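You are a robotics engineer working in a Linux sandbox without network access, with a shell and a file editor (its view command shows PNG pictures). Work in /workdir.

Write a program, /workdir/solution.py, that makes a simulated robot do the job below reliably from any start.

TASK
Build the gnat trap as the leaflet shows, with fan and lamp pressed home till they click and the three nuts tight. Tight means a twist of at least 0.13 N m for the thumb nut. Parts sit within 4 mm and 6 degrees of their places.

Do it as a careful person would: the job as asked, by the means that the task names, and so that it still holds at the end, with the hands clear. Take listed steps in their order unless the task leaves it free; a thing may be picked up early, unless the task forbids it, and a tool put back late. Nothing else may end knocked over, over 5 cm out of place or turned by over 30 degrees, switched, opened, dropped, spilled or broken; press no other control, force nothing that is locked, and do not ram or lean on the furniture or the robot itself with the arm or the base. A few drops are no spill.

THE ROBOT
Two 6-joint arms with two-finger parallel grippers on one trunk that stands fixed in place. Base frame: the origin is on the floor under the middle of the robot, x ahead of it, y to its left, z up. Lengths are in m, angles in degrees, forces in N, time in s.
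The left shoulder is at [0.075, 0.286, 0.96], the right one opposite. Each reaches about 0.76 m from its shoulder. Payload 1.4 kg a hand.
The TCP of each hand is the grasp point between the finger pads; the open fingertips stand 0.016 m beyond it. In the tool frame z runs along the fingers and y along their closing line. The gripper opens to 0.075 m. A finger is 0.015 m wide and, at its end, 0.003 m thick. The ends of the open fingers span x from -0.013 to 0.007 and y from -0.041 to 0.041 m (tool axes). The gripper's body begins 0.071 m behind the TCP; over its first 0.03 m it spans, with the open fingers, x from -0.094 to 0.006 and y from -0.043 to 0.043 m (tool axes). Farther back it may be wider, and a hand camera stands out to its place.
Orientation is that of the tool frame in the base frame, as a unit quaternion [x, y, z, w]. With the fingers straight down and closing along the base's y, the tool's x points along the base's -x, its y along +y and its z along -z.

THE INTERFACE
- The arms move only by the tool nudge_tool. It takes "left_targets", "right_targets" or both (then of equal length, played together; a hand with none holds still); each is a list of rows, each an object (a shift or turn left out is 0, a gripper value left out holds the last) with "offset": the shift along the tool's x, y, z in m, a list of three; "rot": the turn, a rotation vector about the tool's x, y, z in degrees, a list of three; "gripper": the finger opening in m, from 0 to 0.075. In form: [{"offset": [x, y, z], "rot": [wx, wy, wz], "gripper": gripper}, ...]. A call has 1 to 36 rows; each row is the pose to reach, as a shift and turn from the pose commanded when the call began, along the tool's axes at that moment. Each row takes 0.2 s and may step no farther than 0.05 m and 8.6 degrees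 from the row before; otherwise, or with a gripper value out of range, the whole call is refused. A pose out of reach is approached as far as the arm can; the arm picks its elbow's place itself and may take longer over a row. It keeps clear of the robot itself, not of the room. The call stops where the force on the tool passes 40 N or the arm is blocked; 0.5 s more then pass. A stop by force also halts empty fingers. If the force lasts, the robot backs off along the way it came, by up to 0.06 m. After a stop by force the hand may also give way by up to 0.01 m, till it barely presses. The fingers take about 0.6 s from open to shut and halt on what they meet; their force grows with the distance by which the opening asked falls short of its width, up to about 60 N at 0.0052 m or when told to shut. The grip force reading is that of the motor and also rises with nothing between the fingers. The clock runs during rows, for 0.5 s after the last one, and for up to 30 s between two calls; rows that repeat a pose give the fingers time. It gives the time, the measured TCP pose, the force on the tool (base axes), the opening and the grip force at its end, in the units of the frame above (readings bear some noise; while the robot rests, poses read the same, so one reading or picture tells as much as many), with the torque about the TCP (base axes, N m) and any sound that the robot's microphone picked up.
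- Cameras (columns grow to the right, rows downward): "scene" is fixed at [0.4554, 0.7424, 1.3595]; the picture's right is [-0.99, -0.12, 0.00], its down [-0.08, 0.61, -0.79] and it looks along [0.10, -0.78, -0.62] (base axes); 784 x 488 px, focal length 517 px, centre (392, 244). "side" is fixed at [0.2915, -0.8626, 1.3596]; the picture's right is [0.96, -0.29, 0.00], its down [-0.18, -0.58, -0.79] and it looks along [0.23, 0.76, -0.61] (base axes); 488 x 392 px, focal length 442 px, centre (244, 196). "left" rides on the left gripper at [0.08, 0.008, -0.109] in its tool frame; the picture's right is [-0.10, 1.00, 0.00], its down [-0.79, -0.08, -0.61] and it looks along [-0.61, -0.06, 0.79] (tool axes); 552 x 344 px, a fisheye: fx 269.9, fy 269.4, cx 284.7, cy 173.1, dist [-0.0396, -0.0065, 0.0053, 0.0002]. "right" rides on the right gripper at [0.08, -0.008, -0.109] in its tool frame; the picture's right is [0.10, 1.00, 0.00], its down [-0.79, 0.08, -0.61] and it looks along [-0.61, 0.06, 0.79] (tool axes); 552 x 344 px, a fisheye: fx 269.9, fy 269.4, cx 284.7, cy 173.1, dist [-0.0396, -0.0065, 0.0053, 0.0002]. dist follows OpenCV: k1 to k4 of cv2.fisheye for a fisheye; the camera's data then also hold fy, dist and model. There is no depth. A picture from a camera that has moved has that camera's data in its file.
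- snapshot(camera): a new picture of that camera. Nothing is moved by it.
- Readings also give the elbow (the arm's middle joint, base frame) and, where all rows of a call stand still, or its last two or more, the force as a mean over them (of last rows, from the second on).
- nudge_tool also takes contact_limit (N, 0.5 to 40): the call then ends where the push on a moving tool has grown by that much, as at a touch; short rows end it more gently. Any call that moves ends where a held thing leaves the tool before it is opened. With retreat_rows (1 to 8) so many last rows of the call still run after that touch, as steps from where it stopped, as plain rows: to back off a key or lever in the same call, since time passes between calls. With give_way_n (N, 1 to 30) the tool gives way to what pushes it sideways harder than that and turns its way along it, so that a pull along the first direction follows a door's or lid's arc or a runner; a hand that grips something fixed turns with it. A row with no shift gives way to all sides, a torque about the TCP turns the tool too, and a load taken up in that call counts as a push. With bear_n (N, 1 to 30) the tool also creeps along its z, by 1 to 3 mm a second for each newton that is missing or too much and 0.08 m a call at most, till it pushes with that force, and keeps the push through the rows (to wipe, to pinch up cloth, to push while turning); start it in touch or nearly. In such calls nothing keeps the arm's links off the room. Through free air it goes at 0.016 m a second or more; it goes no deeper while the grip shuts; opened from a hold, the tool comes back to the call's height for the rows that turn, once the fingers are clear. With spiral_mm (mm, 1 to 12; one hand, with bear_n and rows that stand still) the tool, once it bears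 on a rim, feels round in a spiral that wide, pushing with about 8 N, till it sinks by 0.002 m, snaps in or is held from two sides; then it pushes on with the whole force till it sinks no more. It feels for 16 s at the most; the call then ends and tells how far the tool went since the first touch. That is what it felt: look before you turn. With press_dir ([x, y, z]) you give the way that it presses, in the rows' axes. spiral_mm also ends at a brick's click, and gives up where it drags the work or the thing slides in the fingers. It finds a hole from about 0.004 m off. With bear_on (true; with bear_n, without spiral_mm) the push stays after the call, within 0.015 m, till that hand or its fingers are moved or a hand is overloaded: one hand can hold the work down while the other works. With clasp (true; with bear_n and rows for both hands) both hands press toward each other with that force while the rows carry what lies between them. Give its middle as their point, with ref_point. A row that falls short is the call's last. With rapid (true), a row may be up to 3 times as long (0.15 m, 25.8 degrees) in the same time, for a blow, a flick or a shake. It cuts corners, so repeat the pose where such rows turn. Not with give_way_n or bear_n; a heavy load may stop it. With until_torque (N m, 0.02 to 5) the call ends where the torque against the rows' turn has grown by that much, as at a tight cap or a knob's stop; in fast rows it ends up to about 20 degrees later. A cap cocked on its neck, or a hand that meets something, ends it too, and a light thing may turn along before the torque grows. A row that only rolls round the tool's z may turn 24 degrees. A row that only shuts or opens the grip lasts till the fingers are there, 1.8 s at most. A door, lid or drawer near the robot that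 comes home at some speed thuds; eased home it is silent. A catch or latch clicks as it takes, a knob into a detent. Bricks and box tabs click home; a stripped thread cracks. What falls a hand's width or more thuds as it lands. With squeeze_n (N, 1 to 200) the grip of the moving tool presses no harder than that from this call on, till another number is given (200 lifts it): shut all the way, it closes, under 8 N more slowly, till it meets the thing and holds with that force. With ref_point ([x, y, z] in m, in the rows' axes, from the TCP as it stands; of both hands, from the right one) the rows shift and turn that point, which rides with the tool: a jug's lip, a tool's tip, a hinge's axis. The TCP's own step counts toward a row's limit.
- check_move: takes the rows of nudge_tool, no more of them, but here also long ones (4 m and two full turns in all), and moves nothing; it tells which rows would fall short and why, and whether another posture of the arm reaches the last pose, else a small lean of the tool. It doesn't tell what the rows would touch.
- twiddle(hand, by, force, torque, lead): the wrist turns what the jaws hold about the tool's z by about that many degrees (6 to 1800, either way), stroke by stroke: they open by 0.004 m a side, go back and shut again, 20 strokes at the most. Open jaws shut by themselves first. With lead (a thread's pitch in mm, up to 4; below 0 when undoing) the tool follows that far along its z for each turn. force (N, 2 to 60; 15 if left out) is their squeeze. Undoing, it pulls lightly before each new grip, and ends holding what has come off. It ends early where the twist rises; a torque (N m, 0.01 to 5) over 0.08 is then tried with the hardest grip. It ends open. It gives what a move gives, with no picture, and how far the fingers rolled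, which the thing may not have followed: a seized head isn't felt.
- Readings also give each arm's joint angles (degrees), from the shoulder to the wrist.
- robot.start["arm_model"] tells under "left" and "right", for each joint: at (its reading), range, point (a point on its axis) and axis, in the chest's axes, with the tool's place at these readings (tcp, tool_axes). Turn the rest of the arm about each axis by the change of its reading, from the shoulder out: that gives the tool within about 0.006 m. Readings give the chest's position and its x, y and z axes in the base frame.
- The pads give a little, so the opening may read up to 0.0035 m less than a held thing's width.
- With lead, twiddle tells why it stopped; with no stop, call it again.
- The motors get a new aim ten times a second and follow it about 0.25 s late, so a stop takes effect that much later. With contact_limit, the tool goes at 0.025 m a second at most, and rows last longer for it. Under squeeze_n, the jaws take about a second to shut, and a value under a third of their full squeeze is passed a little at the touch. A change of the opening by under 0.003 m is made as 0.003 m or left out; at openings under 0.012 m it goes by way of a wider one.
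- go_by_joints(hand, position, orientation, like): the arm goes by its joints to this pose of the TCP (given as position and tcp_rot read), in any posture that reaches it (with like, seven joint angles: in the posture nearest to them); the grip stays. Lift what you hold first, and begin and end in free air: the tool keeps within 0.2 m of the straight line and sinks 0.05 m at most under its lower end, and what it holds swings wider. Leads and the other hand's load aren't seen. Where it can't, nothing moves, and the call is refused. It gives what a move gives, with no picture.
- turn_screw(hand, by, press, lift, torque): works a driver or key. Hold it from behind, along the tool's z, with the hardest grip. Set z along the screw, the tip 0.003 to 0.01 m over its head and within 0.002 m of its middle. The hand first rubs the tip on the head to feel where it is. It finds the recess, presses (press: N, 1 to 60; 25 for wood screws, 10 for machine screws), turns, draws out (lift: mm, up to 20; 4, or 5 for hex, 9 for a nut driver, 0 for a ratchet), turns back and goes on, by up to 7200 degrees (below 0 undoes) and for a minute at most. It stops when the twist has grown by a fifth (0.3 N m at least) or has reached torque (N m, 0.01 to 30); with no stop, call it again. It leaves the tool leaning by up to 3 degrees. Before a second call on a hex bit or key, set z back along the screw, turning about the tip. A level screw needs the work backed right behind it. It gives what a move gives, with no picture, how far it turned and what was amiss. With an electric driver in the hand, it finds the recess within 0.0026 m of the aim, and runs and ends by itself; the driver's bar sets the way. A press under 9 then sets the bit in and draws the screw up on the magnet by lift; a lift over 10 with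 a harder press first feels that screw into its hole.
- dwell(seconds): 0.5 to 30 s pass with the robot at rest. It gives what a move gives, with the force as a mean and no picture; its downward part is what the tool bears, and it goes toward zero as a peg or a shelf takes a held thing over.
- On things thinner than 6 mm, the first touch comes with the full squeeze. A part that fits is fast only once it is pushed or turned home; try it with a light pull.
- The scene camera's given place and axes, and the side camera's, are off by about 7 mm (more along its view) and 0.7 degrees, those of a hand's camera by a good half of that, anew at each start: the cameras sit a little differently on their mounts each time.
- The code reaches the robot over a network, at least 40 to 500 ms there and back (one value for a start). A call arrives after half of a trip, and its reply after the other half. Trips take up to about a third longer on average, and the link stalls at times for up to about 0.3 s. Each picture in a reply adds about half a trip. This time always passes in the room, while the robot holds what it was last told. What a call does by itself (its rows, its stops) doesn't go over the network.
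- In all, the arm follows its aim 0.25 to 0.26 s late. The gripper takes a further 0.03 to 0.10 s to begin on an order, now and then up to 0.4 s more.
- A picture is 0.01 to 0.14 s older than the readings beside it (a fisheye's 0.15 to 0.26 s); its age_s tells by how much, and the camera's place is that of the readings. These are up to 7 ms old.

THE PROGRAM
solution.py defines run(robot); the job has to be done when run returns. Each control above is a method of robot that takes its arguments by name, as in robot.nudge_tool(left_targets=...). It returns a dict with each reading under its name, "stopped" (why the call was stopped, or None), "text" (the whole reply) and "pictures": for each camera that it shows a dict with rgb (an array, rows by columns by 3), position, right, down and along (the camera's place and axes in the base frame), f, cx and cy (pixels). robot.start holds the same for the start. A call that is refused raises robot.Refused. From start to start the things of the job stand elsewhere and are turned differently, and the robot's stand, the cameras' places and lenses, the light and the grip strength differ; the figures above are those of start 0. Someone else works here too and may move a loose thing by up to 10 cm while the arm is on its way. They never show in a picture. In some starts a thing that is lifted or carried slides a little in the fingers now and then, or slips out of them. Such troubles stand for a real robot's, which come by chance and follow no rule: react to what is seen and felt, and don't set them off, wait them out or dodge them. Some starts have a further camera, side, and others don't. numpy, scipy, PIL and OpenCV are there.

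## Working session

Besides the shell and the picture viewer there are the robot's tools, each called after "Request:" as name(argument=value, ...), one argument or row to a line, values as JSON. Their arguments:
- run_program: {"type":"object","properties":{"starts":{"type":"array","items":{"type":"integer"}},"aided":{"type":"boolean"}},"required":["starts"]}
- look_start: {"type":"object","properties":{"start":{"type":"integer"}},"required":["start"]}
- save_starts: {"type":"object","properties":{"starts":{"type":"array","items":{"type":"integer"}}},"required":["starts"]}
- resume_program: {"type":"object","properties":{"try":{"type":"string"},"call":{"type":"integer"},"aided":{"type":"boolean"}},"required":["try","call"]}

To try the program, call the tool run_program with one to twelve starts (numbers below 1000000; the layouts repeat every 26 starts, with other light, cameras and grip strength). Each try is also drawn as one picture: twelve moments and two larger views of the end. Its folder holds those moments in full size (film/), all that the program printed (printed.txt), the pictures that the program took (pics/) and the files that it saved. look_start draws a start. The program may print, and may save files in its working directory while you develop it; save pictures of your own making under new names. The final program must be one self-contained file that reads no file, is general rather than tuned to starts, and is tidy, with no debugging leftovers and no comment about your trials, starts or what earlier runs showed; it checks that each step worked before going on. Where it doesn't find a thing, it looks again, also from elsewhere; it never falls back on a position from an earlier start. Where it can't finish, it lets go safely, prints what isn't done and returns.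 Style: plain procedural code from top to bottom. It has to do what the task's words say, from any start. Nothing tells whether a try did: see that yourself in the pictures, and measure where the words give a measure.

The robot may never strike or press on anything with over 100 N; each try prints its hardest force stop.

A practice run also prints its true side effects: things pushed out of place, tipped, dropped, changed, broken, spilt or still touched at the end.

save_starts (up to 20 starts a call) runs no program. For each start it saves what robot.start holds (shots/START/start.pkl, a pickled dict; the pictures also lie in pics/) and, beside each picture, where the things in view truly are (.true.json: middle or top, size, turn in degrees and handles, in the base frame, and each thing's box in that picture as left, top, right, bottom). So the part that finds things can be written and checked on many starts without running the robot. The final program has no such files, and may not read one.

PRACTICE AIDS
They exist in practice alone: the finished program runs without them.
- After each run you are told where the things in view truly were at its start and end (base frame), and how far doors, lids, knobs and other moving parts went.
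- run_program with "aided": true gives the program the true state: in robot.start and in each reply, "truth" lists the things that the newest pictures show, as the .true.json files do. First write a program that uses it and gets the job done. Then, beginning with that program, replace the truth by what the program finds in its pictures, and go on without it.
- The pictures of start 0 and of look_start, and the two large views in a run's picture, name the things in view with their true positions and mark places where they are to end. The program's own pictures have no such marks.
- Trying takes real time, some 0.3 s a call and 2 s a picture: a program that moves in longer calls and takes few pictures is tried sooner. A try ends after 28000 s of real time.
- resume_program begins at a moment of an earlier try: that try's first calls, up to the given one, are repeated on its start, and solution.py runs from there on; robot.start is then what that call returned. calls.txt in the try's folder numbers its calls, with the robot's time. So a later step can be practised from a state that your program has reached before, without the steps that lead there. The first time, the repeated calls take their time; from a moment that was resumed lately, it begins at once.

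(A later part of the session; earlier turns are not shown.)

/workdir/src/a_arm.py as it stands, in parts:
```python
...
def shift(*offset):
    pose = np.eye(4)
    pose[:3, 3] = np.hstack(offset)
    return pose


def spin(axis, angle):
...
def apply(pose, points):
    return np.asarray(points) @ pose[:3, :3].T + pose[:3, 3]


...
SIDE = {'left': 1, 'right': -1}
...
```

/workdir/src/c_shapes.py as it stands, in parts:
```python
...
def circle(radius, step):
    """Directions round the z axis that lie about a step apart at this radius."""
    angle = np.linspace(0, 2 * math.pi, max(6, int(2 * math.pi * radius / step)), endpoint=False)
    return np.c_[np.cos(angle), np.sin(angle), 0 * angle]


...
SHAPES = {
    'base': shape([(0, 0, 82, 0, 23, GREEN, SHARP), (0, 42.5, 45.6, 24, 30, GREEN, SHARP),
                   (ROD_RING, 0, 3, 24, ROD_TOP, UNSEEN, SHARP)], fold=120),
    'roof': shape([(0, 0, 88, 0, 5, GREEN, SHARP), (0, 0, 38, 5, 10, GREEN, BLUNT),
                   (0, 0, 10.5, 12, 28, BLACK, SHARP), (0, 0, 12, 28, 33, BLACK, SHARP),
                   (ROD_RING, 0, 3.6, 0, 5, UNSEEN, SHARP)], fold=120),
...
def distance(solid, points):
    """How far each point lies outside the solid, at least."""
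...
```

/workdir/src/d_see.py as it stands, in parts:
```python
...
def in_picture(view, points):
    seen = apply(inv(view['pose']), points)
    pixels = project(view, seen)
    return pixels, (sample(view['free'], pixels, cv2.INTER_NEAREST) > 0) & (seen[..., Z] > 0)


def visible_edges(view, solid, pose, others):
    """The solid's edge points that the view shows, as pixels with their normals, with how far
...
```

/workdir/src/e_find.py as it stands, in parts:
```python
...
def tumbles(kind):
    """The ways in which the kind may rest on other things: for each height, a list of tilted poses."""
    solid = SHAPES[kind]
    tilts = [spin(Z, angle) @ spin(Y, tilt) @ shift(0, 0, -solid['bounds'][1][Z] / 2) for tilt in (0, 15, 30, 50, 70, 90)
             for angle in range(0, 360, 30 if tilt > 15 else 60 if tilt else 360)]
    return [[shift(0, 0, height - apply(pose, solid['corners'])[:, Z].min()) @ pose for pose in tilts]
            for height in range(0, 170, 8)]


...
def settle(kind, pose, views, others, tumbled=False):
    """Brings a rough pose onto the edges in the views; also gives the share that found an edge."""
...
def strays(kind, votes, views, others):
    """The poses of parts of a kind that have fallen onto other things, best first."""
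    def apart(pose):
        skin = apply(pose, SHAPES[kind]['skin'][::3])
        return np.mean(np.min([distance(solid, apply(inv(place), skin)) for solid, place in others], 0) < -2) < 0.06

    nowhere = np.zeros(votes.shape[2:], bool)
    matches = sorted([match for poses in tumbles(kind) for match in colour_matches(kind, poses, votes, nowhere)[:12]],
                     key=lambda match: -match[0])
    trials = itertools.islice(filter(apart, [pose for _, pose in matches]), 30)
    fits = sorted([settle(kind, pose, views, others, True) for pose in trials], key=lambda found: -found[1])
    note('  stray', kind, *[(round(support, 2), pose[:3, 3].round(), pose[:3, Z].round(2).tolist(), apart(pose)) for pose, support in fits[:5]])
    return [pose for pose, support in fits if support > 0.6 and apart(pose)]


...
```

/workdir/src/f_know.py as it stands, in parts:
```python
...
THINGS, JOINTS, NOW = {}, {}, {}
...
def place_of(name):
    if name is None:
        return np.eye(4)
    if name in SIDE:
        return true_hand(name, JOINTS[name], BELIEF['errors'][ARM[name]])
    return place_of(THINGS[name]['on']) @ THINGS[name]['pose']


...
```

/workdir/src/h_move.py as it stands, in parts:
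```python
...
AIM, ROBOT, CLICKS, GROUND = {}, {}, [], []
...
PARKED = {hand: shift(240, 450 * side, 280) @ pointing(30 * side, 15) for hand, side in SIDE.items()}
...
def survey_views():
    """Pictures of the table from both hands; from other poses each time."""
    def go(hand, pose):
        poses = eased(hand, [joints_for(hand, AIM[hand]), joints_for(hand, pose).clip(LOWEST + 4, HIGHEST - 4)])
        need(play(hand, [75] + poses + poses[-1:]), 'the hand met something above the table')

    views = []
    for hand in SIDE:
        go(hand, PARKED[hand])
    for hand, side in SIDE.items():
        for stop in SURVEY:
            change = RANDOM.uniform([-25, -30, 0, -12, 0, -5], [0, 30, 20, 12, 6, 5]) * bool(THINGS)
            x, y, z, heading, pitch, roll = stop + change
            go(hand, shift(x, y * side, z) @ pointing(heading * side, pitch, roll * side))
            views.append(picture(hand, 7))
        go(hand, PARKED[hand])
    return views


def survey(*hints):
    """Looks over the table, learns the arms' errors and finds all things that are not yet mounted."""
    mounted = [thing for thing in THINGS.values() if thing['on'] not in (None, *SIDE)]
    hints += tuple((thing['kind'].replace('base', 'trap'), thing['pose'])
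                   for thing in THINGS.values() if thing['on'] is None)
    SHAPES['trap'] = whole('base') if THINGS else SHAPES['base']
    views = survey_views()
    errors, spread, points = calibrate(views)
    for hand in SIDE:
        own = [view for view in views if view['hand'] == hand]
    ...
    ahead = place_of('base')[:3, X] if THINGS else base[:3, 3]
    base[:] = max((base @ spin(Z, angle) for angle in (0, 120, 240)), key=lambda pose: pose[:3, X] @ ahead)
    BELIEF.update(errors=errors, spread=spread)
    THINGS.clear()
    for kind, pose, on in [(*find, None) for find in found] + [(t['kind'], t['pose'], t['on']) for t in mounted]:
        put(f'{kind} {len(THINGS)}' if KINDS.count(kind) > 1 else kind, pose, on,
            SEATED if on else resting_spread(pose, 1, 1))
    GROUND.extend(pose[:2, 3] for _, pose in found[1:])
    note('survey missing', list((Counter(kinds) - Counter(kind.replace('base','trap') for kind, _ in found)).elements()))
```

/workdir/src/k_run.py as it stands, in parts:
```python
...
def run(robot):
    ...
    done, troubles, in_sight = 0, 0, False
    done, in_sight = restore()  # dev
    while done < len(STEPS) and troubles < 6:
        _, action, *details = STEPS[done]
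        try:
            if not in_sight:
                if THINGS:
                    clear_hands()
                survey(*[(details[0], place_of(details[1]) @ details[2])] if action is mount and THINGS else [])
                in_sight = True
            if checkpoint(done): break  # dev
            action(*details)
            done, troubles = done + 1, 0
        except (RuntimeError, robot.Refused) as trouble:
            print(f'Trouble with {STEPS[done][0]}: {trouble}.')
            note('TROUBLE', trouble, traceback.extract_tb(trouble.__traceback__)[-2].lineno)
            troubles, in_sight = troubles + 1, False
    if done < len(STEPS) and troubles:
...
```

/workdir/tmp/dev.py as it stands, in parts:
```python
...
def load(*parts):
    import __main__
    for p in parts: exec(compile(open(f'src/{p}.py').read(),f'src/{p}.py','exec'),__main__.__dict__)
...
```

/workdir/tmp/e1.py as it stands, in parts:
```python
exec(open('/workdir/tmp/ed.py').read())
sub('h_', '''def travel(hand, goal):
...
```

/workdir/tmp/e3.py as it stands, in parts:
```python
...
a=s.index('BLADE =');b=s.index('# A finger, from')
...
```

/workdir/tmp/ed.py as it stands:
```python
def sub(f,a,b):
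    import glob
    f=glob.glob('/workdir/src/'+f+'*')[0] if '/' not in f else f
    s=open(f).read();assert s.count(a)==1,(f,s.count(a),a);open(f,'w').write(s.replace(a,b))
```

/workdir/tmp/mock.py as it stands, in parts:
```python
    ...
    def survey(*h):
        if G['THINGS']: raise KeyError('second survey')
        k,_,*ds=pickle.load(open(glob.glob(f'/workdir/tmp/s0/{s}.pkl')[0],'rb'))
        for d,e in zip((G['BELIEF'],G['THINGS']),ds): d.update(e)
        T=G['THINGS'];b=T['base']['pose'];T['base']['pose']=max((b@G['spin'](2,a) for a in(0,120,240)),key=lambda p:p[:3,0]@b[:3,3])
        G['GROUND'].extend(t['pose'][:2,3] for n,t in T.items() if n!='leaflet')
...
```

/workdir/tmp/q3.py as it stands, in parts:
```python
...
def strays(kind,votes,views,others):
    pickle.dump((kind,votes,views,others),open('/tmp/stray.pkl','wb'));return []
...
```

```bash
cd /workdir; cat tmp/hooks.py tmp/build.py tmp/mock.py; cat tmp/q3.py tmp/q4.py tmp/t6.py tmp/st.py; ls runs | tail -20; ls /tmp/*.pkl
```

```text
# ---- development hooks
import pickle,base64,zlib,time as _time,traceback
np.set_printoptions(precision=1,suppress=True,linewidth=200)
DEV={'n':0,'over':[],'pics':{},'t0':_time.time(),'fits':[]}
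def note(*a):
    with open('log.txt','a') as f: print('%4d'%DEV['n'],*[round(float(x),2) if isinstance(x,(float,np.floating)) else x for x in a],file=f)
class Spy:
    def __init__(s,r): s.r=r;s.start=r.start;s.Refused=r.Refused
    def __getattr__(s,k):
        def call(**a):
            r=getattr(s.r,k)(**a);DEV['n']+=1
            if k!='snapshot':
                h='left' if 'left_targets' in a else 'right'
                extra={x:y for x,y in a.items() if 'targets' not in x}
                words=[l for l in r['text'].split('\n') if not l.startswith(('left_','right_','time','chest','left joints','right joints','stops so far','hardest press'))]
                DEV.setdefault('moves',[]).append((DEV['n'],h,AIM[h],a,{x:y for x,y in r.items() if x.startswith(h+'_')}))
                note('  .',h[0],len(a.get(h+'_targets',[])),'t%.0f'%r['time'],'z%.1f'%(r[h+'_position'][2]*1000-720),'F',np.array(r[h+'_wrist_force']),'T%.2f'%r[h+'_torque'][2],'gap%.1f/%.0f'%(r[h+'_finger_gap']*1000,r[h+'_finger_force']),*extra.values(),' '.join(words)[:300])
            elif 'pictures' in r:
                DEV['pics'][DEV['n']]=cv2.imencode('.jpg',r['pictures'][a['camera']]['rgb'][...,::-1],[1,95])[1]
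            return r
        return call
_fit=fit
def fit(solid,pose,spread,views,others):
    r=_fit(solid,pose,spread,views,others);DEV['fits']=DEV['fits'][-3:]+[(r,spread,others)];return r
_measure=measure
def held_note(views,name,before,outcomes):
    best=max(outcomes,key=lambda o:o[0])
    note('  held',name.replace(' ',''),'SLID' if best[2] else '',unscrew(inv(PADS)@THINGS[name]['pose']@inv(before[1][name]['pose'])@PADS),*best[4],'| still',*outcomes[0][4])
    for view in views:
        others=in_front(view,name)
        DEV['over'].append((view['n'],view['hand'],name,visible_edges(view,solid_of(name),place_of(name),others)[0].astype(np.float16),view['pose'],place_of(name),place_of(view['hand']),gap_of(view['hand']),place_of(THINGS[name]['on'])@before[1][name]['pose'],None))
_picture=picture
def picture(*a):
    v=_picture(*a);v['n']=DEV['n'];return v
def dev_look(hand): ROBOT['robot'].snapshot(camera=hand)
def measure(view,name):
    if THINGS[name]['on'] in SIDE: return _measure(view,name)
    DEV['fits']=[];before=place_of(name);r=_measure(view,name)
    view['pose']=true_camera(view['hand'],JOINTS[view['hand']],BELIEF['errors'][ARM[view['hand']]]);out=[]
    for (M,b,sup,n),sp,others in DEV['fits']:
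        u=np.linalg.solve(np.eye(6)+M@sp,b);out+=['%.2f'%sup,n,sp@u,'chi %.0f'%(u@sp@u)]
    note('  see',view['hand'][0]+str(view['n']),name.replace(' ',''),r,*out)
    DEV['over'].append((view['n'],view['hand'],name,visible_edges(view,whole(name),place_of(name),others)[0].astype(np.float16),view['pose'],place_of(name),place_of(view['hand']),gap_of(view['hand']),before,DEV['fits'][0][1]))
    return r
_calibrate=calibrate
def calibrate(views):
    r=_calibrate(views);pickle.dump(([{k:v for k,v in w.items() if k not in('rgb','free','slopes','own')} for w in views],r),open(f"cal{DEV['n']}.pkl",'wb'));return r
def checkpoint(k):
    note('== step',k,STEPS[k][0],'real %.0f cpu %.0f'%(_time.time()-DEV['t0'],_time.process_time()))
    pickle.dump((k,DEV['n'],BELIEF,THINGS,JOINTS,{a:b for a,b in NOW.items() if a not in('pictures','truth')},AIM,{'CLICKS':CLICKS,'TURNED':TURNED},GROUND),open(f'state{k}_{DEV["n"]}.pkl','wb'))
    return k>=LAST
def restore():
    if not STATE: return 0,False
    k,DEV['n'],*ds,ground=pickle.loads(zlib.decompress(base64.b64decode(STATE)))
    for d,e in zip((BELIEF,THINGS,JOINTS,NOW,AIM),ds): d.update(e)
    CLICKS.extend(ds[5].get('CLICKS',[]));TURNED[:]=ds[5].get('TURNED',[0,0,0])
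    GROUND.extend(ground)
    return k,True
_run=run
def run(robot):
    try: _run(Spy(robot))
    except Exception: note(traceback.format_exc()[-1200:]);print(traceback.format_exc()[-200:])
    note('== end real %.0f cpu %.0f'%(_time.time()-DEV['t0'],_time.process_time()))
    pickle.dump((DEV['over'],DEV['pics']),open('over.pkl','wb'));pickle.dump(DEV.get('moves'),open('moves.pkl','wb'))
import sys,glob,base64,zlib,pickle
# build.py LAST [state.pkl] [extra.py]
src='\n\n'.join(open(f).read().strip('\n')+'\n' for f in sorted(glob.glob('/workdir/src/*.py')))
state=[a for a in sys.argv[2:] if a.endswith('.pkl')];extra=[a for a in sys.argv[2:] if a.endswith('.py')]
b=base64.b64encode(zlib.compress(open(state[0],'rb').read())).decode() if state else ''
if state: print('call',pickle.load(open(state[0],'rb'))[1])
out=src+''.join(open(e).read() for e in extra)+f'\nLAST={sys.argv[1]}\nSTATE={b!r}\n'+open('/workdir/tmp/hooks.py').read()
compile(out,'s','exec');open('/workdir/solution.py','w').write(out)
# mock.py start... : runs solution.py's motion logic on an ideal robot, pictures stubbed
import sys,os,pickle,time,glob,json
os.makedirs('/tmp/mock%d'%os.getpid(),exist_ok=True);os.chdir('/tmp/mock%d'%os.getpid())
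SRC=open('/workdir/solution.py').read()
NAMES={'gnat trap base':'base','catch cup':'cup','scent lure':'lure','fan duct':'duct','lamp grid':'grid','rain roof':'roof','short spacer':'short','long spacer':'long','fan rotor':'rotor','violet lamp':'lamp','thumb nut':'nut'}
for s in map(int,sys.argv[1:]):
    G={};exec(compile(SRC,'solution.py','exec'),G);np=G['np']
    if os.path.exists('log.txt'): os.remove('log.txt')
    class R:
        Refused=ValueError
        def __init__(r):
            r.P=dict(G['PARKED']);r.gap={'left':.075,'right':.075};r.t=0;r.start=r.reply()
        def reply(r):
            d=dict(stopped=None,text='heard: click',time=r.t)
            for h in r.P:
                d.update({h+'_position':(r.P[h][:3,3]+[0,0,720])/1000,h+'_tcp_rot':G['Rotation'].from_matrix(r.P[h][:3,:3]).as_quat(),h+'_wrist_force':np.zeros(3),h+'_torque':np.array([0,0,getattr(r,'tq',0)]),h+'_finger_gap':r.gap[h],h+'_finger_force':0})
            return d
        def nudge_tool(r,**a):
            r.tq=.3*(a.get('squeeze_n',0)>100 and (getattr(r,'tq',0)>0 or max(abs(w['rot'][2])+abs(w['rot'][0]) for h in r.P for w in a.get(h+'_targets',[]))>8))
            for h in r.P:
                rows=a.get(h+'_targets')
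                if not rows: continue
                assert len(rows)<=36;last=np.eye(4);k=3 if a.get('rapid') else 1
                for w in rows:
                    T=G['screw'](np.r_[np.multiply(w['offset'],1000),w['rot']]);d=G['unscrew'](np.linalg.inv(last)@T);last=T
                    assert np.linalg.norm(d[:3])<50*k and np.linalg.norm(d[3:])<8.6*k,d
                    if 'gripper' in w:
                        r.gap[h]=w['gripper']
                        if w['gripper']==0:
                            p=G['place_of'](h)[:3,3];D={n:G['distance'](G['solid_of'](n),G['apply'](np.linalg.inv(G['place_of'](n)),G['apply'](G['place_of'](h),[[1,0,9]])))[0] for n in G['THINGS'] if n.split()[0] in G['GRIPS']};n=min(D,key=D.get)
                            if D[n]<8: r.gap[h]=G['GRIPS'][n.split()[0]][0]/1000
                r.P[h]=r.P[h]@T;r.t+=.2*len(rows)+.6
            return r.reply()
    def survey(*h):
        if G['THINGS']: raise KeyError('second survey')
        k,_,*ds=pickle.load(open(glob.glob(f'/workdir/tmp/s0/{s}.pkl')[0],'rb'))
        for d,e in zip((G['BELIEF'],G['THINGS']),ds): d.update(e)
        T=G['THINGS'];b=T['base']['pose'];T['base']['pose']=max((b@G['spin'](2,a) for a in(0,120,240)),key=lambda p:p[:3,0]@b[:3,3])
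        G['GROUND'].extend(t['pose'][:2,3] for n,t in T.items() if n!='leaflet')
    G['survey']=survey;G['look']=lambda e,*n:dict.fromkeys(n,True);G['dev_look']=lambda h:0
    t0=time.time();r=R();G['print']=lambda *a,**k:print(*a,**k) if 'file' in k else None;G['run'](r)
    L=open('log.txt').read().split('\n')
    print(s,'calls',G['DEV']['n'],'t %.0f cpu %.0f'%(r.t,time.time()-t0),'|'.join(' '.join(l.split()[2:]).replace('left','L').replace('right','R') for l in L if ' plan ' in l[:11]),flush=True)
    for l in L:
        if 'TROUBLE' in l: print(l)
    if any('Traceback' in l or 'Error' in l for l in L) and not any('second survey' in l for l in L): print('\n'.join(L[-10:]))
    os.system(f'cp log.txt /workdir/tmp/mock{s}.txt')
src=open('/workdir/tmp/t6.py').read().replace("t=time.time();survey()","""
_st=strays
def strays(kind,votes,views,others):
    pickle.dump((kind,votes,views,others),open('/tmp/stray.pkl','wb'));return []
t=time.time();survey()""")
exec(src)
exec(open('/workdir/tmp/st.py').read())
kind,votes,views,others=pickle.load(open('/tmp/stray.pkl','rb'))
nowhere=np.zeros(votes.shape[2:],bool)
M=sorted([m for poses in tumbles(kind) for m in colour_matches(kind,poses,votes,nowhere)[:12]],key=lambda m:-m[0])
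for i,(s,p) in enumerate(M[:70]):
    if p[2,3]>150 or i<12: print(i,round(float(s),2),p[:3,3],p[:3,2].round(2).tolist(), settle(kind,p,views,others,True)[1].round(2))
g=table_grid(CELL);i,j=np.argwhere(norm(g[...,:2]-[668,-86],axis=2)<3)[0]
for l in (-4,-3,-2,-1): print(LEVELS[l],votes[YELLOW,l,i-12:i+13,j-12:j+13].max(),votes[ORANGE,l,i-12:i+13,j-12:j+13].max(),votes[GRASS,l,i-12:i+13,j-12:j+13].max())
# t6.py run call [state]: offline survey
import sys,glob,pickle,os,time
RUN=glob.glob('/workdir/runs/'+sys.argv[1]+'*')[0];n=int(sys.argv[2])
os.makedirs('/tmp/t6',exist_ok=True);os.chdir('/tmp/t6')
exec(compile(open('/workdir/solution.py').read(),'solution.py','exec'))
def note(*a): print(*[round(float(x),2) if isinstance(x,(float,np.floating)) else x for x in a]) if (a[0]!='  find' or a[1] in os.environ.get('K','trap').split(',')) else 0
O,P=pickle.load(open(RUN+'/over.pkl','rb'));V,res=pickle.load(open(f'{RUN}/cal{n}.pkl','rb'))
ks=[k for k in sorted(P) if k<=n][-len(V):]
for v,k in zip(V,ks):
    v['rgb']=cv2.imdecode(P[k],1)[...,::-1].copy()
for v in V: v['own']=hand_bodies(v['pose']@inv(CAMERA[v['hand']]),75)[:3];prepare(v,7)
survey_views=lambda:V
calibrate=lambda v:res
if len(sys.argv)>3:
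    k,_,*ds,ground=pickle.load(open(RUN+'/'+sys.argv[3],'rb'))
    for d,e in zip((BELIEF,THINGS,JOINTS,NOW,AIM),ds): d.update(e)
    print('before',THINGS['base']['pose'][:3,3],bearing(THINGS['base']['pose'][:3,0]))
t=time.time();survey();print('t',time.time()-t)
for n_,t in THINGS.items():
    if t['on'] is None: print(n_,t['pose'][:3,3],round(bearing(t['pose'][:3,0])),round(t['pose'][2,2],2),end=' | ')
# usage: exec then state('027_start34','state0_40')
import sys,glob,pickle,os,time
os.makedirs('/tmp/t6',exist_ok=True);os.chdir('/tmp/t6')
os.system('cd /workdir; python3 tmp/build.py 99')
exec(compile(open('/workdir/solution.py').read(),'solution.py','exec'))
def note(*a): pass
def state(r,name):
    RUN=glob.glob('/workdir/runs/'+r+'*')[0];f=sorted(glob.glob(f'{RUN}/state{name}_*.pkl') or glob.glob(f'{RUN}/state{name}.pkl'))[-1]
    k,n,*ds,ground=pickle.load(open(f,'rb'))
    THINGS.clear()
    for d,e in zip((BELIEF,THINGS,JOINTS,NOW,AIM),ds): d.update(e)
    GROUND[:]=ground
    return STEPS[k]
def show(*names):
    for n in names or THINGS: p=place_of(n);print(n,THINGS[n]['on'],p[:3,3],'zz %.2f'%p[2,2],'b %.0f'%bearing(p[:3,2] if lies(p) else p[:3,0]))
024_start26
024_start29
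024_start30
025_start26
025_start29
026_start29
027_start31
027_start32
027_start33
027_start34
027_start35
027_start36
027_start37
027_start38
027_start39
027_start40
027_start41
027_start42
028_start41
029_start41
/tmp/stray.pkl
```

```bash
cd /workdir; sed -i 's/settle(kind,p,views,others,True)\[1\].round(2)/round(float(settle(kind,p,views,others,True)[1]),2)/' tmp/q4.py; time python3 tmp/q4.py; cat runs/027_start40/printed.txt | tail -20
```

```text
0 0.75 [ 421.  -486.     5.5] [0.5, 0.0, 0.87] 0.76
1 0.73 [ 461.4 -372.     8.4] [0.77, 0.0, 0.64] 0.45
2 0.65 [ 424. -486.    8.] [0.0, 0.0, 1.0] 0.82
3 0.6 [ 463. -372.    8.] [0.0, 0.0, 1.0] 0.0
4 0.53 [ 418. -483.   16.] [0.0, 0.0, 1.0] 0.0
5 0.5 [ 460. -372.   16.] [0.0, 0.0, 1.0] 0.48
6 0.41 [685.  -90.  173.5] [-0.5, 0.0, 0.87] 0.44
7 0.39 [ 415. -486.   24.] [0.0, 0.0, 1.0] 0.49
8 0.36 [680.4 -90.  168.4] [0.77, 0.0, 0.64] 0.44
9 0.32 [ 457. -366.   24.] [0.0, 0.0, 1.0] 0.51
10 0.27 [ 409. -486.   32.] [0.0, 0.0, 1.0] 0.44
11 0.26 [814.4  25.5 101.5] [0.43, 0.25, 0.87] 0.68
14 0.23 [710.  -75.7 160.4] [-0.66, -0.38, 0.64] 0.44
168 80 32 48
176 96 48 48
184 96 96 32
192 48 64 38
Trouble with the lure: the grip does not suit the place.
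Trouble with the lure: the fingers missed the lure.
Trouble with the lure: the hand met something above the table.
Trouble with the lure: the grip does not suit the place.
Trouble with a nut's tightening: the fingers missed the nut.
Trouble with a nut's tightening: the hand met something above the table.
Trouble with a nut's tightening: the fingers missed the nut.
Trouble with a nut's tightening: the hand met something above the table.
Trouble with a nut's tightening: the fingers missed the nut.
Trouble with a nut's tightening: the fingers missed the nut.
Not done: a nut's tightening, a nut, a nut's tightening, a nut, a nut's tightening
real	0m7.333s
user	0m6.854s
sys	0m0.667s
```

```bash
cd /workdir; cat > tmp/q5.py <<'EOF'
exec(open('/workdir/tmp/st.py').read())
kind,votes,views,others=pickle.load(open('/tmp/stray.pkl','rb'))
p=shift(685,-90,173.5)@spin(Y,-30)
p2,s=settle(kind,p,views,others,True);print(p2,s)
out=[]
for v in views:
    px,sh=in_picture(v,np.array([[682,-90,178.]]))
    if sh[0]:
        x,y=px[0].astype(int);im=cv2.copyMakeBorder(v['rgb'],40,40,40,40,0)[y:y+80,x:x+80];im=cv2.resize(im,None,fx=4,fy=4,interpolation=cv2.INTER_CUBIC)
        for q in visible_edges(v,SHAPES[kind],p2,others)[0]: cv2.circle(im,tuple(np.int32((q-[x-40,y-40]+.5)*4)),1,(255,0,0),-1)
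        out.append(im)
while len(out)%4: out.append(0*out[0])
cv2.imwrite('/workdir/tmp/a.png',np.vstack([np.hstack(out[i:i+4]) for i in range(0,len(out),4)])[...,::-1])
EOF
python3 tmp/q5.py
```

```text
[[  0.7  -0.   -0.7 691.4]
 [  0.    1.   -0.1 -86.8]
 [  0.7   0.    0.7 171.8]
 [  0.    0.    0.    1. ]] 0.4583333333333333
```

View /workdir/tmp/a.png

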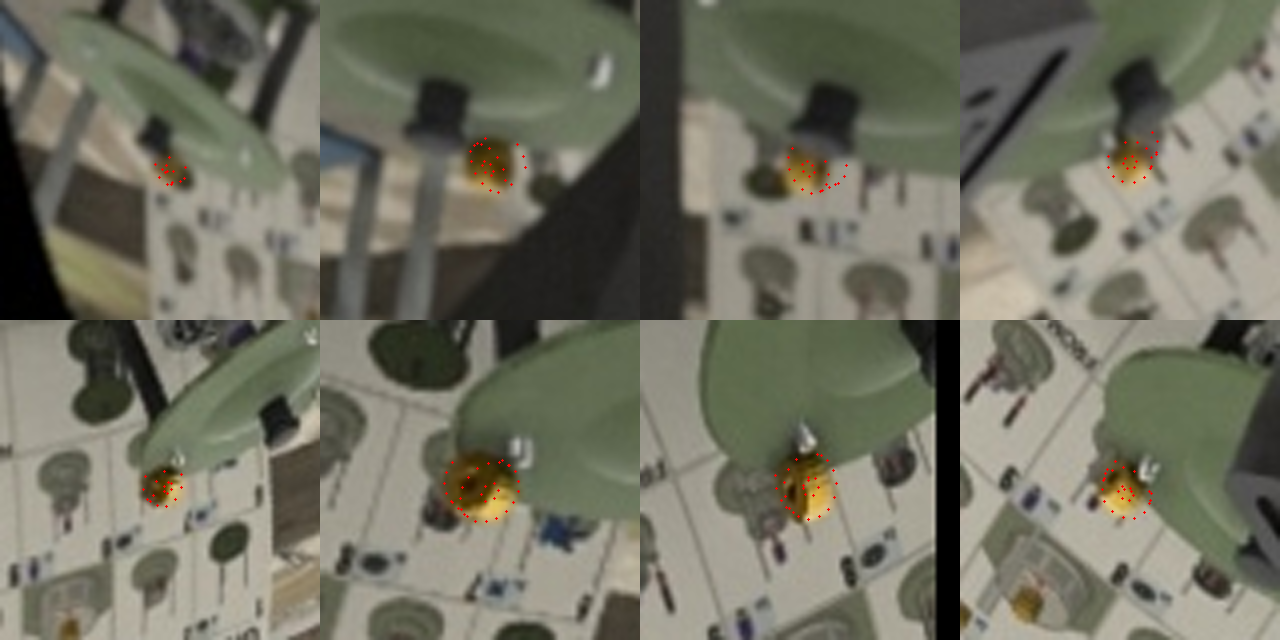

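```bash
cd /workdir; cat tmp/ed.py; cat > tmp/e.py <<'EOF'
exec(open('/workdir/tmp/ed.py').read())
sub('e_', '''for each height, a list of tilted poses."""''','''for each tilt, its poses at all heights."""''')
sub('e_', '''    return [[shift(0, 0, height - apply(pose, solid['corners'])[:, Z].min()) @ pose for pose in tilts]
            for height in range(0, 170, 8)]''','''    return [[shift(0, 0, height - apply(pose, solid['corners'])[:, Z].min()) @ pose for height in range(0, 170, 8)]
            for pose in tilts]''')
sub('e_', '''        return np.mean(np.min([distance(solid, apply(inv(place), skin)) for solid, place in others], 0) < -2) < 0.06
''','''        inside = np.min([distance(solid, apply(inv(place), skin)) for solid, place in others], 0) < -2
        return inside.mean() < 0.06 and all(norm(apply(place, solid['skin'].mean(0)) - skin.mean(0)) > 15
                                            for solid, place in others if solid is SHAPES[kind])
''')
sub('e_','[pose for _, pose in matches]), 30)','[pose for _, pose in matches]), 50)')
EOF
python3 tmp/e.py; cat > tmp/q4.py <<'EOF'
exec(open('/workdir/tmp/st.py').read())
def note(*a): print(*a)
kind,votes,views,others=pickle.load(open('/tmp/stray.pkl','rb'))
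others=[(SHAPES[kind] if len(s['skin'])==len(SHAPES[kind]['skin']) else s,p) for s,p in others]
t=time.time();print(strays(kind,votes,views,others)[:1],time.time()-t)
EOF
python3 tmp/q4.py
```

```text
def sub(f,a,b):
    import glob
    f=glob.glob('/workdir/src/'+f+'*')[0] if '/' not in f else f
    s=open(f).read();assert s.count(a)==1,(f,s.count(a),a);open(f,'w').write(s.replace(a,b))
  stray nut (np.float64(0.62), array([686., -84., 176.]), [-0.22, -0.97, 0.06], True) (np.float64(0.62), array([686., -84., 175.]), [-0.29, -0.95, 0.1], True) (np.float64(0.6), array([686., -83., 176.]), [-0.22, -0.97, 0.06], True) (np.float64(0.56), array([687., -83., 177.]), [-0.22, -0.97, 0.06], True) (np.float64(0.56), array([685., -95., 177.]), [0.23, 0.97, -0.05], True)
[array([[ -0. ,   1. ,  -0.2, 686.1],
       [ -0.1,  -0.2,  -1. , -83.5],
       [ -1. ,  -0. ,   0.1, 175.7],
       [  0. ,   0. ,   0. ,   1. ]])] 12.789352893829346
```

```bash
cd /workdir; ls runs/027_start31/*.pkl | tr '\n' ' '; grep -n "TROUBLE\|survey missing" runs/027_start31/log.txt | head
```

```text
runs/027_start31/cal153.pkl runs/027_start31/cal272.pkl runs/027_start31/cal40.pkl runs/027_start31/cal789.pkl runs/027_start31/cal831.pkl runs/027_start31/cal873.pkl runs/027_start31/cal955.pkl runs/027_start31/moves.pkl runs/027_start31/over.pkl runs/027_start31/state0_40.pkl runs/027_start31/state10_625.pkl runs/027_start31/state11_625.pkl runs/027_start31/state12_660.pkl runs/027_start31/state13_696.pkl runs/027_start31/state14_731.pkl runs/027_start31/state14_789.pkl runs/027_start31/state14_831.pkl runs/027_start31/state14_873.pkl runs/027_start31/state14_955.pkl runs/027_start31/state1_153.pkl runs/027_start31/state1_272.pkl runs/027_start31/state1_72.pkl runs/027_start31/state2_304.pkl runs/027_start31/state3_351.pkl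 runs/027_start31/state4_399.pkl runs/027_start31/state5_474.pkl runs/027_start31/state6_513.pkl runs/027_start31/state7_555.pkl runs/027_start31/state8_555.pkl runs/027_start31/state9_587.pkl 45:  40 survey missing []
133: 101 TROUBLE the grip does not suit the place 1427
191: 153 survey missing []
228: 178 TROUBLE the grip does not suit the place 1427
253: 207 TROUBLE the hand met something above the table 1163
268: 228 TROUBLE the hand met something above the table 1163
314: 272 survey missing []
995: 744 TROUBLE a part slipped out of the fingers 1049
1032: 789 survey missing ['roof']
1034: 789 TROUBLE no roof is in sight 1576
```

```bash
cd /workdir; python3 tmp/build.py 99; (K=none python3 tmp/t6.py 027_start31 789 state14_731.pkl | cut -c1-900) & (for s in 33 36; do K=none python3 tmp/t6.py 027_start$s 40 | cut -c1-1500; echo; python3 - <<EOF
import pickle,numpy as np
np.set_printoptions(precision=1,suppress=True)
T=pickle.load(open('/workdir/runs/027_start$s/state0_40.pkl','rb'))[3]
print(' | '.join(f"{n} {t['pose'][:3,3]}" for n,t in T.items()))
EOF
done); wait
```

```text
survey missing []
t 24.352576732635498
leaflet [664.7  49.6   0. ] 2 0.87 | base [486.8 -64.8  -0.6] -1 1.0 | roof [ 635.  -345.3   -0.2] 2 1.0 | duct [557.9 173.7  -0.9] 50 1.0 | rack [ 374.3 -257.6   -0.3] 157 1.0 | block [340.3 -34.5  -0.4] -1 1.0 | grid [465.7 358.3  -0.8] 0 1.0 | cup [375.4  98.   -0.2] 0 1.0 | rotor [342.5 204.5   0.3] -19 1.0 | lamp [283.5 -60.5  10.9] 61 0.04 | lure [ 336.6 -112.2   -0.4] 0 1.0 | nut 11 [612.3 -70.5   0.1] 0 1.0 | nut 12 [ 451.8 -391.1   -0.1] 0 1.0 | nut 13 [ 326.6 -459.4    0.1] 0 1.0 | long 14 [ 382.1 -315.4   10. ] 0 1.0 | long 15 [ 401.8 -269.6   10.1] 0 1.0 | long 16 [ 421.6 -223.6    9.8] 0 1.0 | short 17 [ 403.9 -383.7   -0.1] 0 1.0 | short 18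 [ 488.1 -490.2    0. ] 0 1.0 | short 19 [ 493.6 -232.    -0.1] 0 1.0 | 

leaflet [664.7  49.6   0. ] | base [486.9 -64.7  -0.7] | roof [ 634.9 -345.2   -0.3] | duct [557.9 173.7  -0.8] | rack [ 374.3 -257.6   -0.3] | block [340.3 -34.5  -0.3] | grid [465.7 358.3  -0.8] | cup [375.4  98.   -0.2] | rotor [342.6 204.5   0.4] | lamp [283.6 -60.5  11. ] | lure [ 336.6 -112.2   -0. ] | nut 11 [612.3 -70.5   0.1] | nut 12 [ 451.8 -391.1   -0. ] | nut 13 [ 326.6 -459.3    0.2] | long 14 [ 382.1 -315.4   10. ] | long 15 [ 401.8 -269.6   10.1] | long 16 [ 421.6 -223.6    9.8] | short 17 [ 403.9 -383.7   -0.1] | short 18 [ 488.2 -490.2    0.1] | short 19 [ 493.6 -232.    -0.1]
survey missing []
t 21.171621799468994
leaflet [701.5 -76.    0. ] 0 0.86 | base [583.2  21.6  -0.8] 29 1.0 | roof [ 532.1 -320.6   -0.4] -14 1.0 | duct [483.  370.7  -0.5] 40 1.0 | rack [ 340.6 -264.3   -0.4] -3 1.0 | block [341.8 -73.1  -0.7] 1 1.0 | grid [318.4 246.2  -0.4] 0 1.0 | cup [353.9  46.9  -0.1] 0 1.0 | rotor [435.7 220.6   0.1] 29 1.0 | lamp [ 288.1 -117.8   10.4] 62 0.04 | lure [542.8 155.   -1.1] 0 1.0 | nut 11 [ 620.3 -483.3    0.1] 0 1.0 | nut 12 [ 532.3 -513.1   -0. ] 0 1.0 | nut 13 [ 359.7 -377.6    0. ] 0 1.0 | long 14 [ 370.4 -265.8    9.8] 0 1.0 | long 15 [ 373.  -215.9    9.8] 0 1.0 | long 16 [ 367.7 -315.7    9.9] 0 1.0 | short 17 [ 456.4 -501.4   -0.1] 0 1.0 | short 18 [518.8 -97.8  -0.6] 0 1.0 | short 19 [ 491.2 -166.2   -0.2] 0 1.0 | 

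leaflet [701.5 -76.    0. ] | base [583.2  21.6  -0.9] | roof [ 532.1 -320.6   -0.4] | duct [482.9 370.7  -0.4] | rack [ 340.6 -264.3   -0.4] | block [341.8 -73.1  -0.8] | grid [318.4 246.2  -0.4] | cup [353.9  46.9  -0.1] | rotor [435.7 220.6   0.1] | lamp [ 288.2 -117.9   10.5] | lure [542.9 155.   -1.1] | nut 11 [ 532.4 -513.1   -0. ] | nut 12 [ 620.3 -483.3    0.1] | nut 13 [ 359.7 -377.6   -0. ] | long 14 [ 373.  -215.9    9.8] | long 15 [ 370.4 -265.8    9.9] | long 16 [ 367.7 -315.7    9.9] | short 17 [ 456.4 -501.4   -0.1] | short 18 [518.8 -97.8  -0.6] | short 19 [ 491.2 -166.2   -0.2]
before [560.2  39.7  -0.6] -1.0812131933691582
  stray roof (np.float64(0.71), array([ 507., -165.,   17.]), [0.19, -0.01, 0.98], True) (np.float64(0.7), array([ 507., -165.,   17.]), [0.19, -0.01, 0.98], True) (np.float64(0.66), array([ 508., -165.,   16.]), [0.16, 0.01, 0.99], True) (np.float64(0.65), array([ 507., -166.,   17.]), [0.18, -0.0, 0.98], True) (np.float64(0.65), array([ 507., -165.,   17.]), [0.17, 0.01, 0.99], True)
survey missing []
t 149.98300218582153
leaflet [740.2 111.3   0. ] -6 0.87 | base [560.6  39.5  -0.1] -1 1.0 | rack [ 433.8 -179.2   -0.2] 175 1.0 | block [390.3  62.5  -0.5] -1 1.0 | nut 4 [ 538.5 -350.9   -0.1] 0 1.0 | nut 5 [425.8 -44.7   0.1] 0 1.0 | nut 6 [ 339.3 -272.2    0.2] 0 1.0 | roof [ 507.  -165.3   16.6] 23 0.98 | 
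```

```bash
cd /workdir; cat > tmp/e.py <<'EOF'
exec(open('/workdir/tmp/ed.py').read())
sub('h_', '''    views = []
    for hand in SIDE:
        go(hand, PARKED[hand])
    for hand, side''','''    views, again = [], NOW['time'] > ROBOT['robot'].start['time']
    for hand in SIDE:
        go(hand, PARKED[hand])
    for hand, side''')
sub('h_','* bool(THINGS)','* again')
sub('h_','''    """Looks over the table, learns the arms' errors and finds all things that are not yet mounted."""''',
'''    """Looks over the table, learns the arms' errors and finds the things that are not yet mounted.
    Gives whether all of them were found."""''')
sub('h_',"""kind, _ in found)).elements()))
""","""kind, _ in found)).elements()))
    return len(found) > len(kinds)
""")
sub('k_','''                survey(*[(details[0], place_of(details[1]) @ details[2])] if action is mount and THINGS else [])
''','''                seats = [(details[0], place_of(details[1]) @ details[2])] if action is mount and THINGS else []
                if not survey(*seats):
                    survey(*seats)
''')
sub('/workdir/tmp/mock.py',"""            r.tq=.3*(a.get('squeeze_n',0)>100 and (getattr(r,'tq',0)>0 or max(abs(w['rot'][2])+abs(w['rot'][0]) for h in r.P for w in a.get(h+'_targets',[]))>8))
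""","""            W=[w for h in r.P for w in a.get(h+'_targets',[])]
            r.tq=0 if any('gripper' in w for w in W) else .5 if a.get('squeeze_n',0)>100 else 0
            if a.get('squeeze_n',0)>100 and max(abs(x) for w in W for x in w['rot'])<2 and not getattr(r,'tq0',0): r.tq=0
            r.tq0=r.tq
""")
sub('/workdir/tmp/mock.py',"""        G['GROUND'].extend(t['pose'][:2,3] for n,t in T.items() if n!='leaflet')
""","""        G['GROUND'].extend(t['pose'][:2,3] for n,t in T.items() if n!='leaflet');return True
""")
EOF
python3 tmp/e.py; for s in $(seq 31 42); do cp runs/027_start$s/state0_40.pkl tmp/s0/$s.pkl; done; ls tmp/s0; python3 tmp/build.py 99; (python3 tmp/mock.py 33 > tmp/m1.txt 2>&1 &  python3 tmp/mock.py 36 > tmp/m2.txt 2>&1; wait); cat tmp/m1.txt tmp/m2.txt
```

```text
0.pkl
1.pkl
10.pkl
11.pkl
12.pkl
13.pkl
14.pkl
15.pkl
16.pkl
17.pkl
18.pkl
19.pkl
2.pkl
20.pkl
21.pkl
22.pkl
23.pkl
3.pkl
31.pkl
32.pkl
33.pkl
34.pkl
35.pkl
36.pkl
37.pkl
38.pkl
39.pkl
4.pkl
40.pkl
41.pkl
42.pkl
5.pkl
6.pkl
7.pkl
8.pkl
9.pkl
33 calls 576 t 1416 cpu 563 cup L 60 1.5|lure R 30 1.2|short 17 R 60 1.5|short 18 R 60 1.0|short 19 R 15 1.3|duct L 30 1.4|rotor L 25 0.9|grid L 25 1.2|relay lamp L [466.8 231.4 11. ] 3|lamp R 40 1.8|long 14 R 35 0.6|long 15 R 25 0.4|long 16 R 25 0.4|roof R 25 0.7|nut 13 R 25 1.5|turn nut 13 R 40 75.0 -25.0|nut 12 R 15 1.2|turn nut 12 L 35 -5.0 -105.0|nut 11 R 50 2.6|turn nut 11 R 35 40.0 -60.0
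36 calls 576 t 1440 cpu 439 cup L 60 1.6|lure L 30 1.4|short 18 L 60 1.2|short 17 R 60 1.0|short 19 R 60 1.2|duct L 58 1.7|rotor R 40 1.2|grid R 40 1.6|press lamp R 0|lamp R 70 1.3|long 14 L 50 0.8|long 16 R 40 0.7|long 15 R 40 0.6|roof R 45 0.7|nut 12 R 54 2.4|turn nut 12 L 55 20.0 -70.0|nut 13 R 35 1.8|turn nut 13 L 35 15.0 -85.0|nut 11 R 35 1.9|turn nut 11 R 55 77.5 -22.5
```

```bash
cd /workdir; grep " plan " tmp/mock10.txt | head -20; grep "== step" tmp/mock36.txt tmp/mock33.txt | cut -c1-90; nproc; uptime
```

```text
   0 plan cup left 57 0.0 1.9
  24 plan lure right 45 4.0 1.2
  48 plan short 1 right 55 18.75 2.1
  73 plan short 2 left 55 18.75 2.2
  99 plan short 3 right 55 18.75 2.1
 124 plan duct left 35 12.0 1.8
 148 plan rotor left 30 0.0 1.9
 174 plan grid left 30 0.0 1.3
tmp/mock36.txt:   0 == step 0 the cup real 0 cpu 1
tmp/mock36.txt:  20 == step 1 the lure real 51 cpu 52
tmp/mock36.txt:  40 == step 2 a short spacer real 58 cpu 58
tmp/mock36.txt:  63 == step 3 a short spacer real 121 cpu 120
tmp/mock36.txt:  87 == step 4 a short spacer real 200 cpu 196
tmp/mock36.txt: 110 == step 5 the duct real 252 cpu 246
tmp/mock36.txt: 133 == step 6 the fan real 280 cpu 272
tmp/mock36.txt: 154 == step 7 the fan's click real 292 cpu 284
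tmp/mock36.txt: 154 == step 8 the grid real 292 cpu 284
tmp/mock36.txt: 174 == step 9 the lamp real 304 cpu 296
tmp/mock36.txt: 207 == step 10 the lamp's click real 313 cpu 305
tmp/mock36.txt: 207 == step 11 a long spacer real 313 cpu 305
tmp/mock36.txt: 229 == step 12 a long spacer real 385 cpu 375
tmp/mock36.txt: 251 == step 13 a long spacer real 395 cpu 385
tmp/mock36.txt: 273 == step 14 the roof real 400 cpu 390
tmp/mock36.txt: 293 == step 15 a nut real 405 cpu 395
tmp/mock36.txt: 314 == step 15 a nut real 414 cpu 404
tmp/mock36.txt: 390 == step 16 a nut real 417 cpu 407
tmp/mock36.txt: 411 == step 16 a nut real 426 cpu 415
tmp/mock36.txt: 483 == step 17 a nut real 430 cpu 419
tmp/mock36.txt: 504 == step 17 a nut real 435 cpu 425
tmp/mock33.txt:   0 == step 0 the cup real 0 cpu 0
tmp/mock33.txt:  20 == step 1 the lure real 70 cpu 70
tmp/mock33.txt:  40 == step 2 a short spacer real 83 cpu 83
tmp/mock33.txt:  63 == step 3 a short spacer real 205 cpu 201
tmp/mock33.txt:  86 == step 4 a short spacer real 294 cpu 287
tmp/mock33.txt: 109 == step 5 the duct real 359 cpu 351
tmp/mock33.txt: 133 == step 6 the fan real 397 cpu 388
tmp/mock33.txt: 155 == step 7 the fan's click real 409 cpu 399
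tmp/mock33.txt: 155 == step 8 the grid real 409 cpu 399
tmp/mock33.txt: 175 == step 9 the lamp real 428 cpu 418
tmp/mock33.txt: 213 == step 10 the lamp's click real 447 cpu 436
tmp/mock33.txt: 213 == step 11 a long spacer real 447 cpu 436
tmp/mock33.txt: 235 == step 12 a long spacer real 465 cpu 453
tmp/mock33.txt: 257 == step 13 a long spacer real 480 cpu 469
tmp/mock33.txt: 279 == step 14 the roof real 490 cpu 479
tmp/mock33.txt: 299 == step 15 a nut real 495 cpu 484
tmp/mock33.txt: 319 == step 15 a nut real 515 cpu 503
tmp/mock33.txt: 391 == step 16 a nut real 518 cpu 507
tmp/mock33.txt: 411 == step 16 a nut real 535 cpu 524
tmp/mock33.txt: 483 == step 17 a nut real 540 cpu 529
tmp/mock33.txt: 504 == step 17 a nut real 558 cpu 546
2
 02:55:11 up 18 min,  0 users,  load average: 1.02, 1.46, 0.99
```

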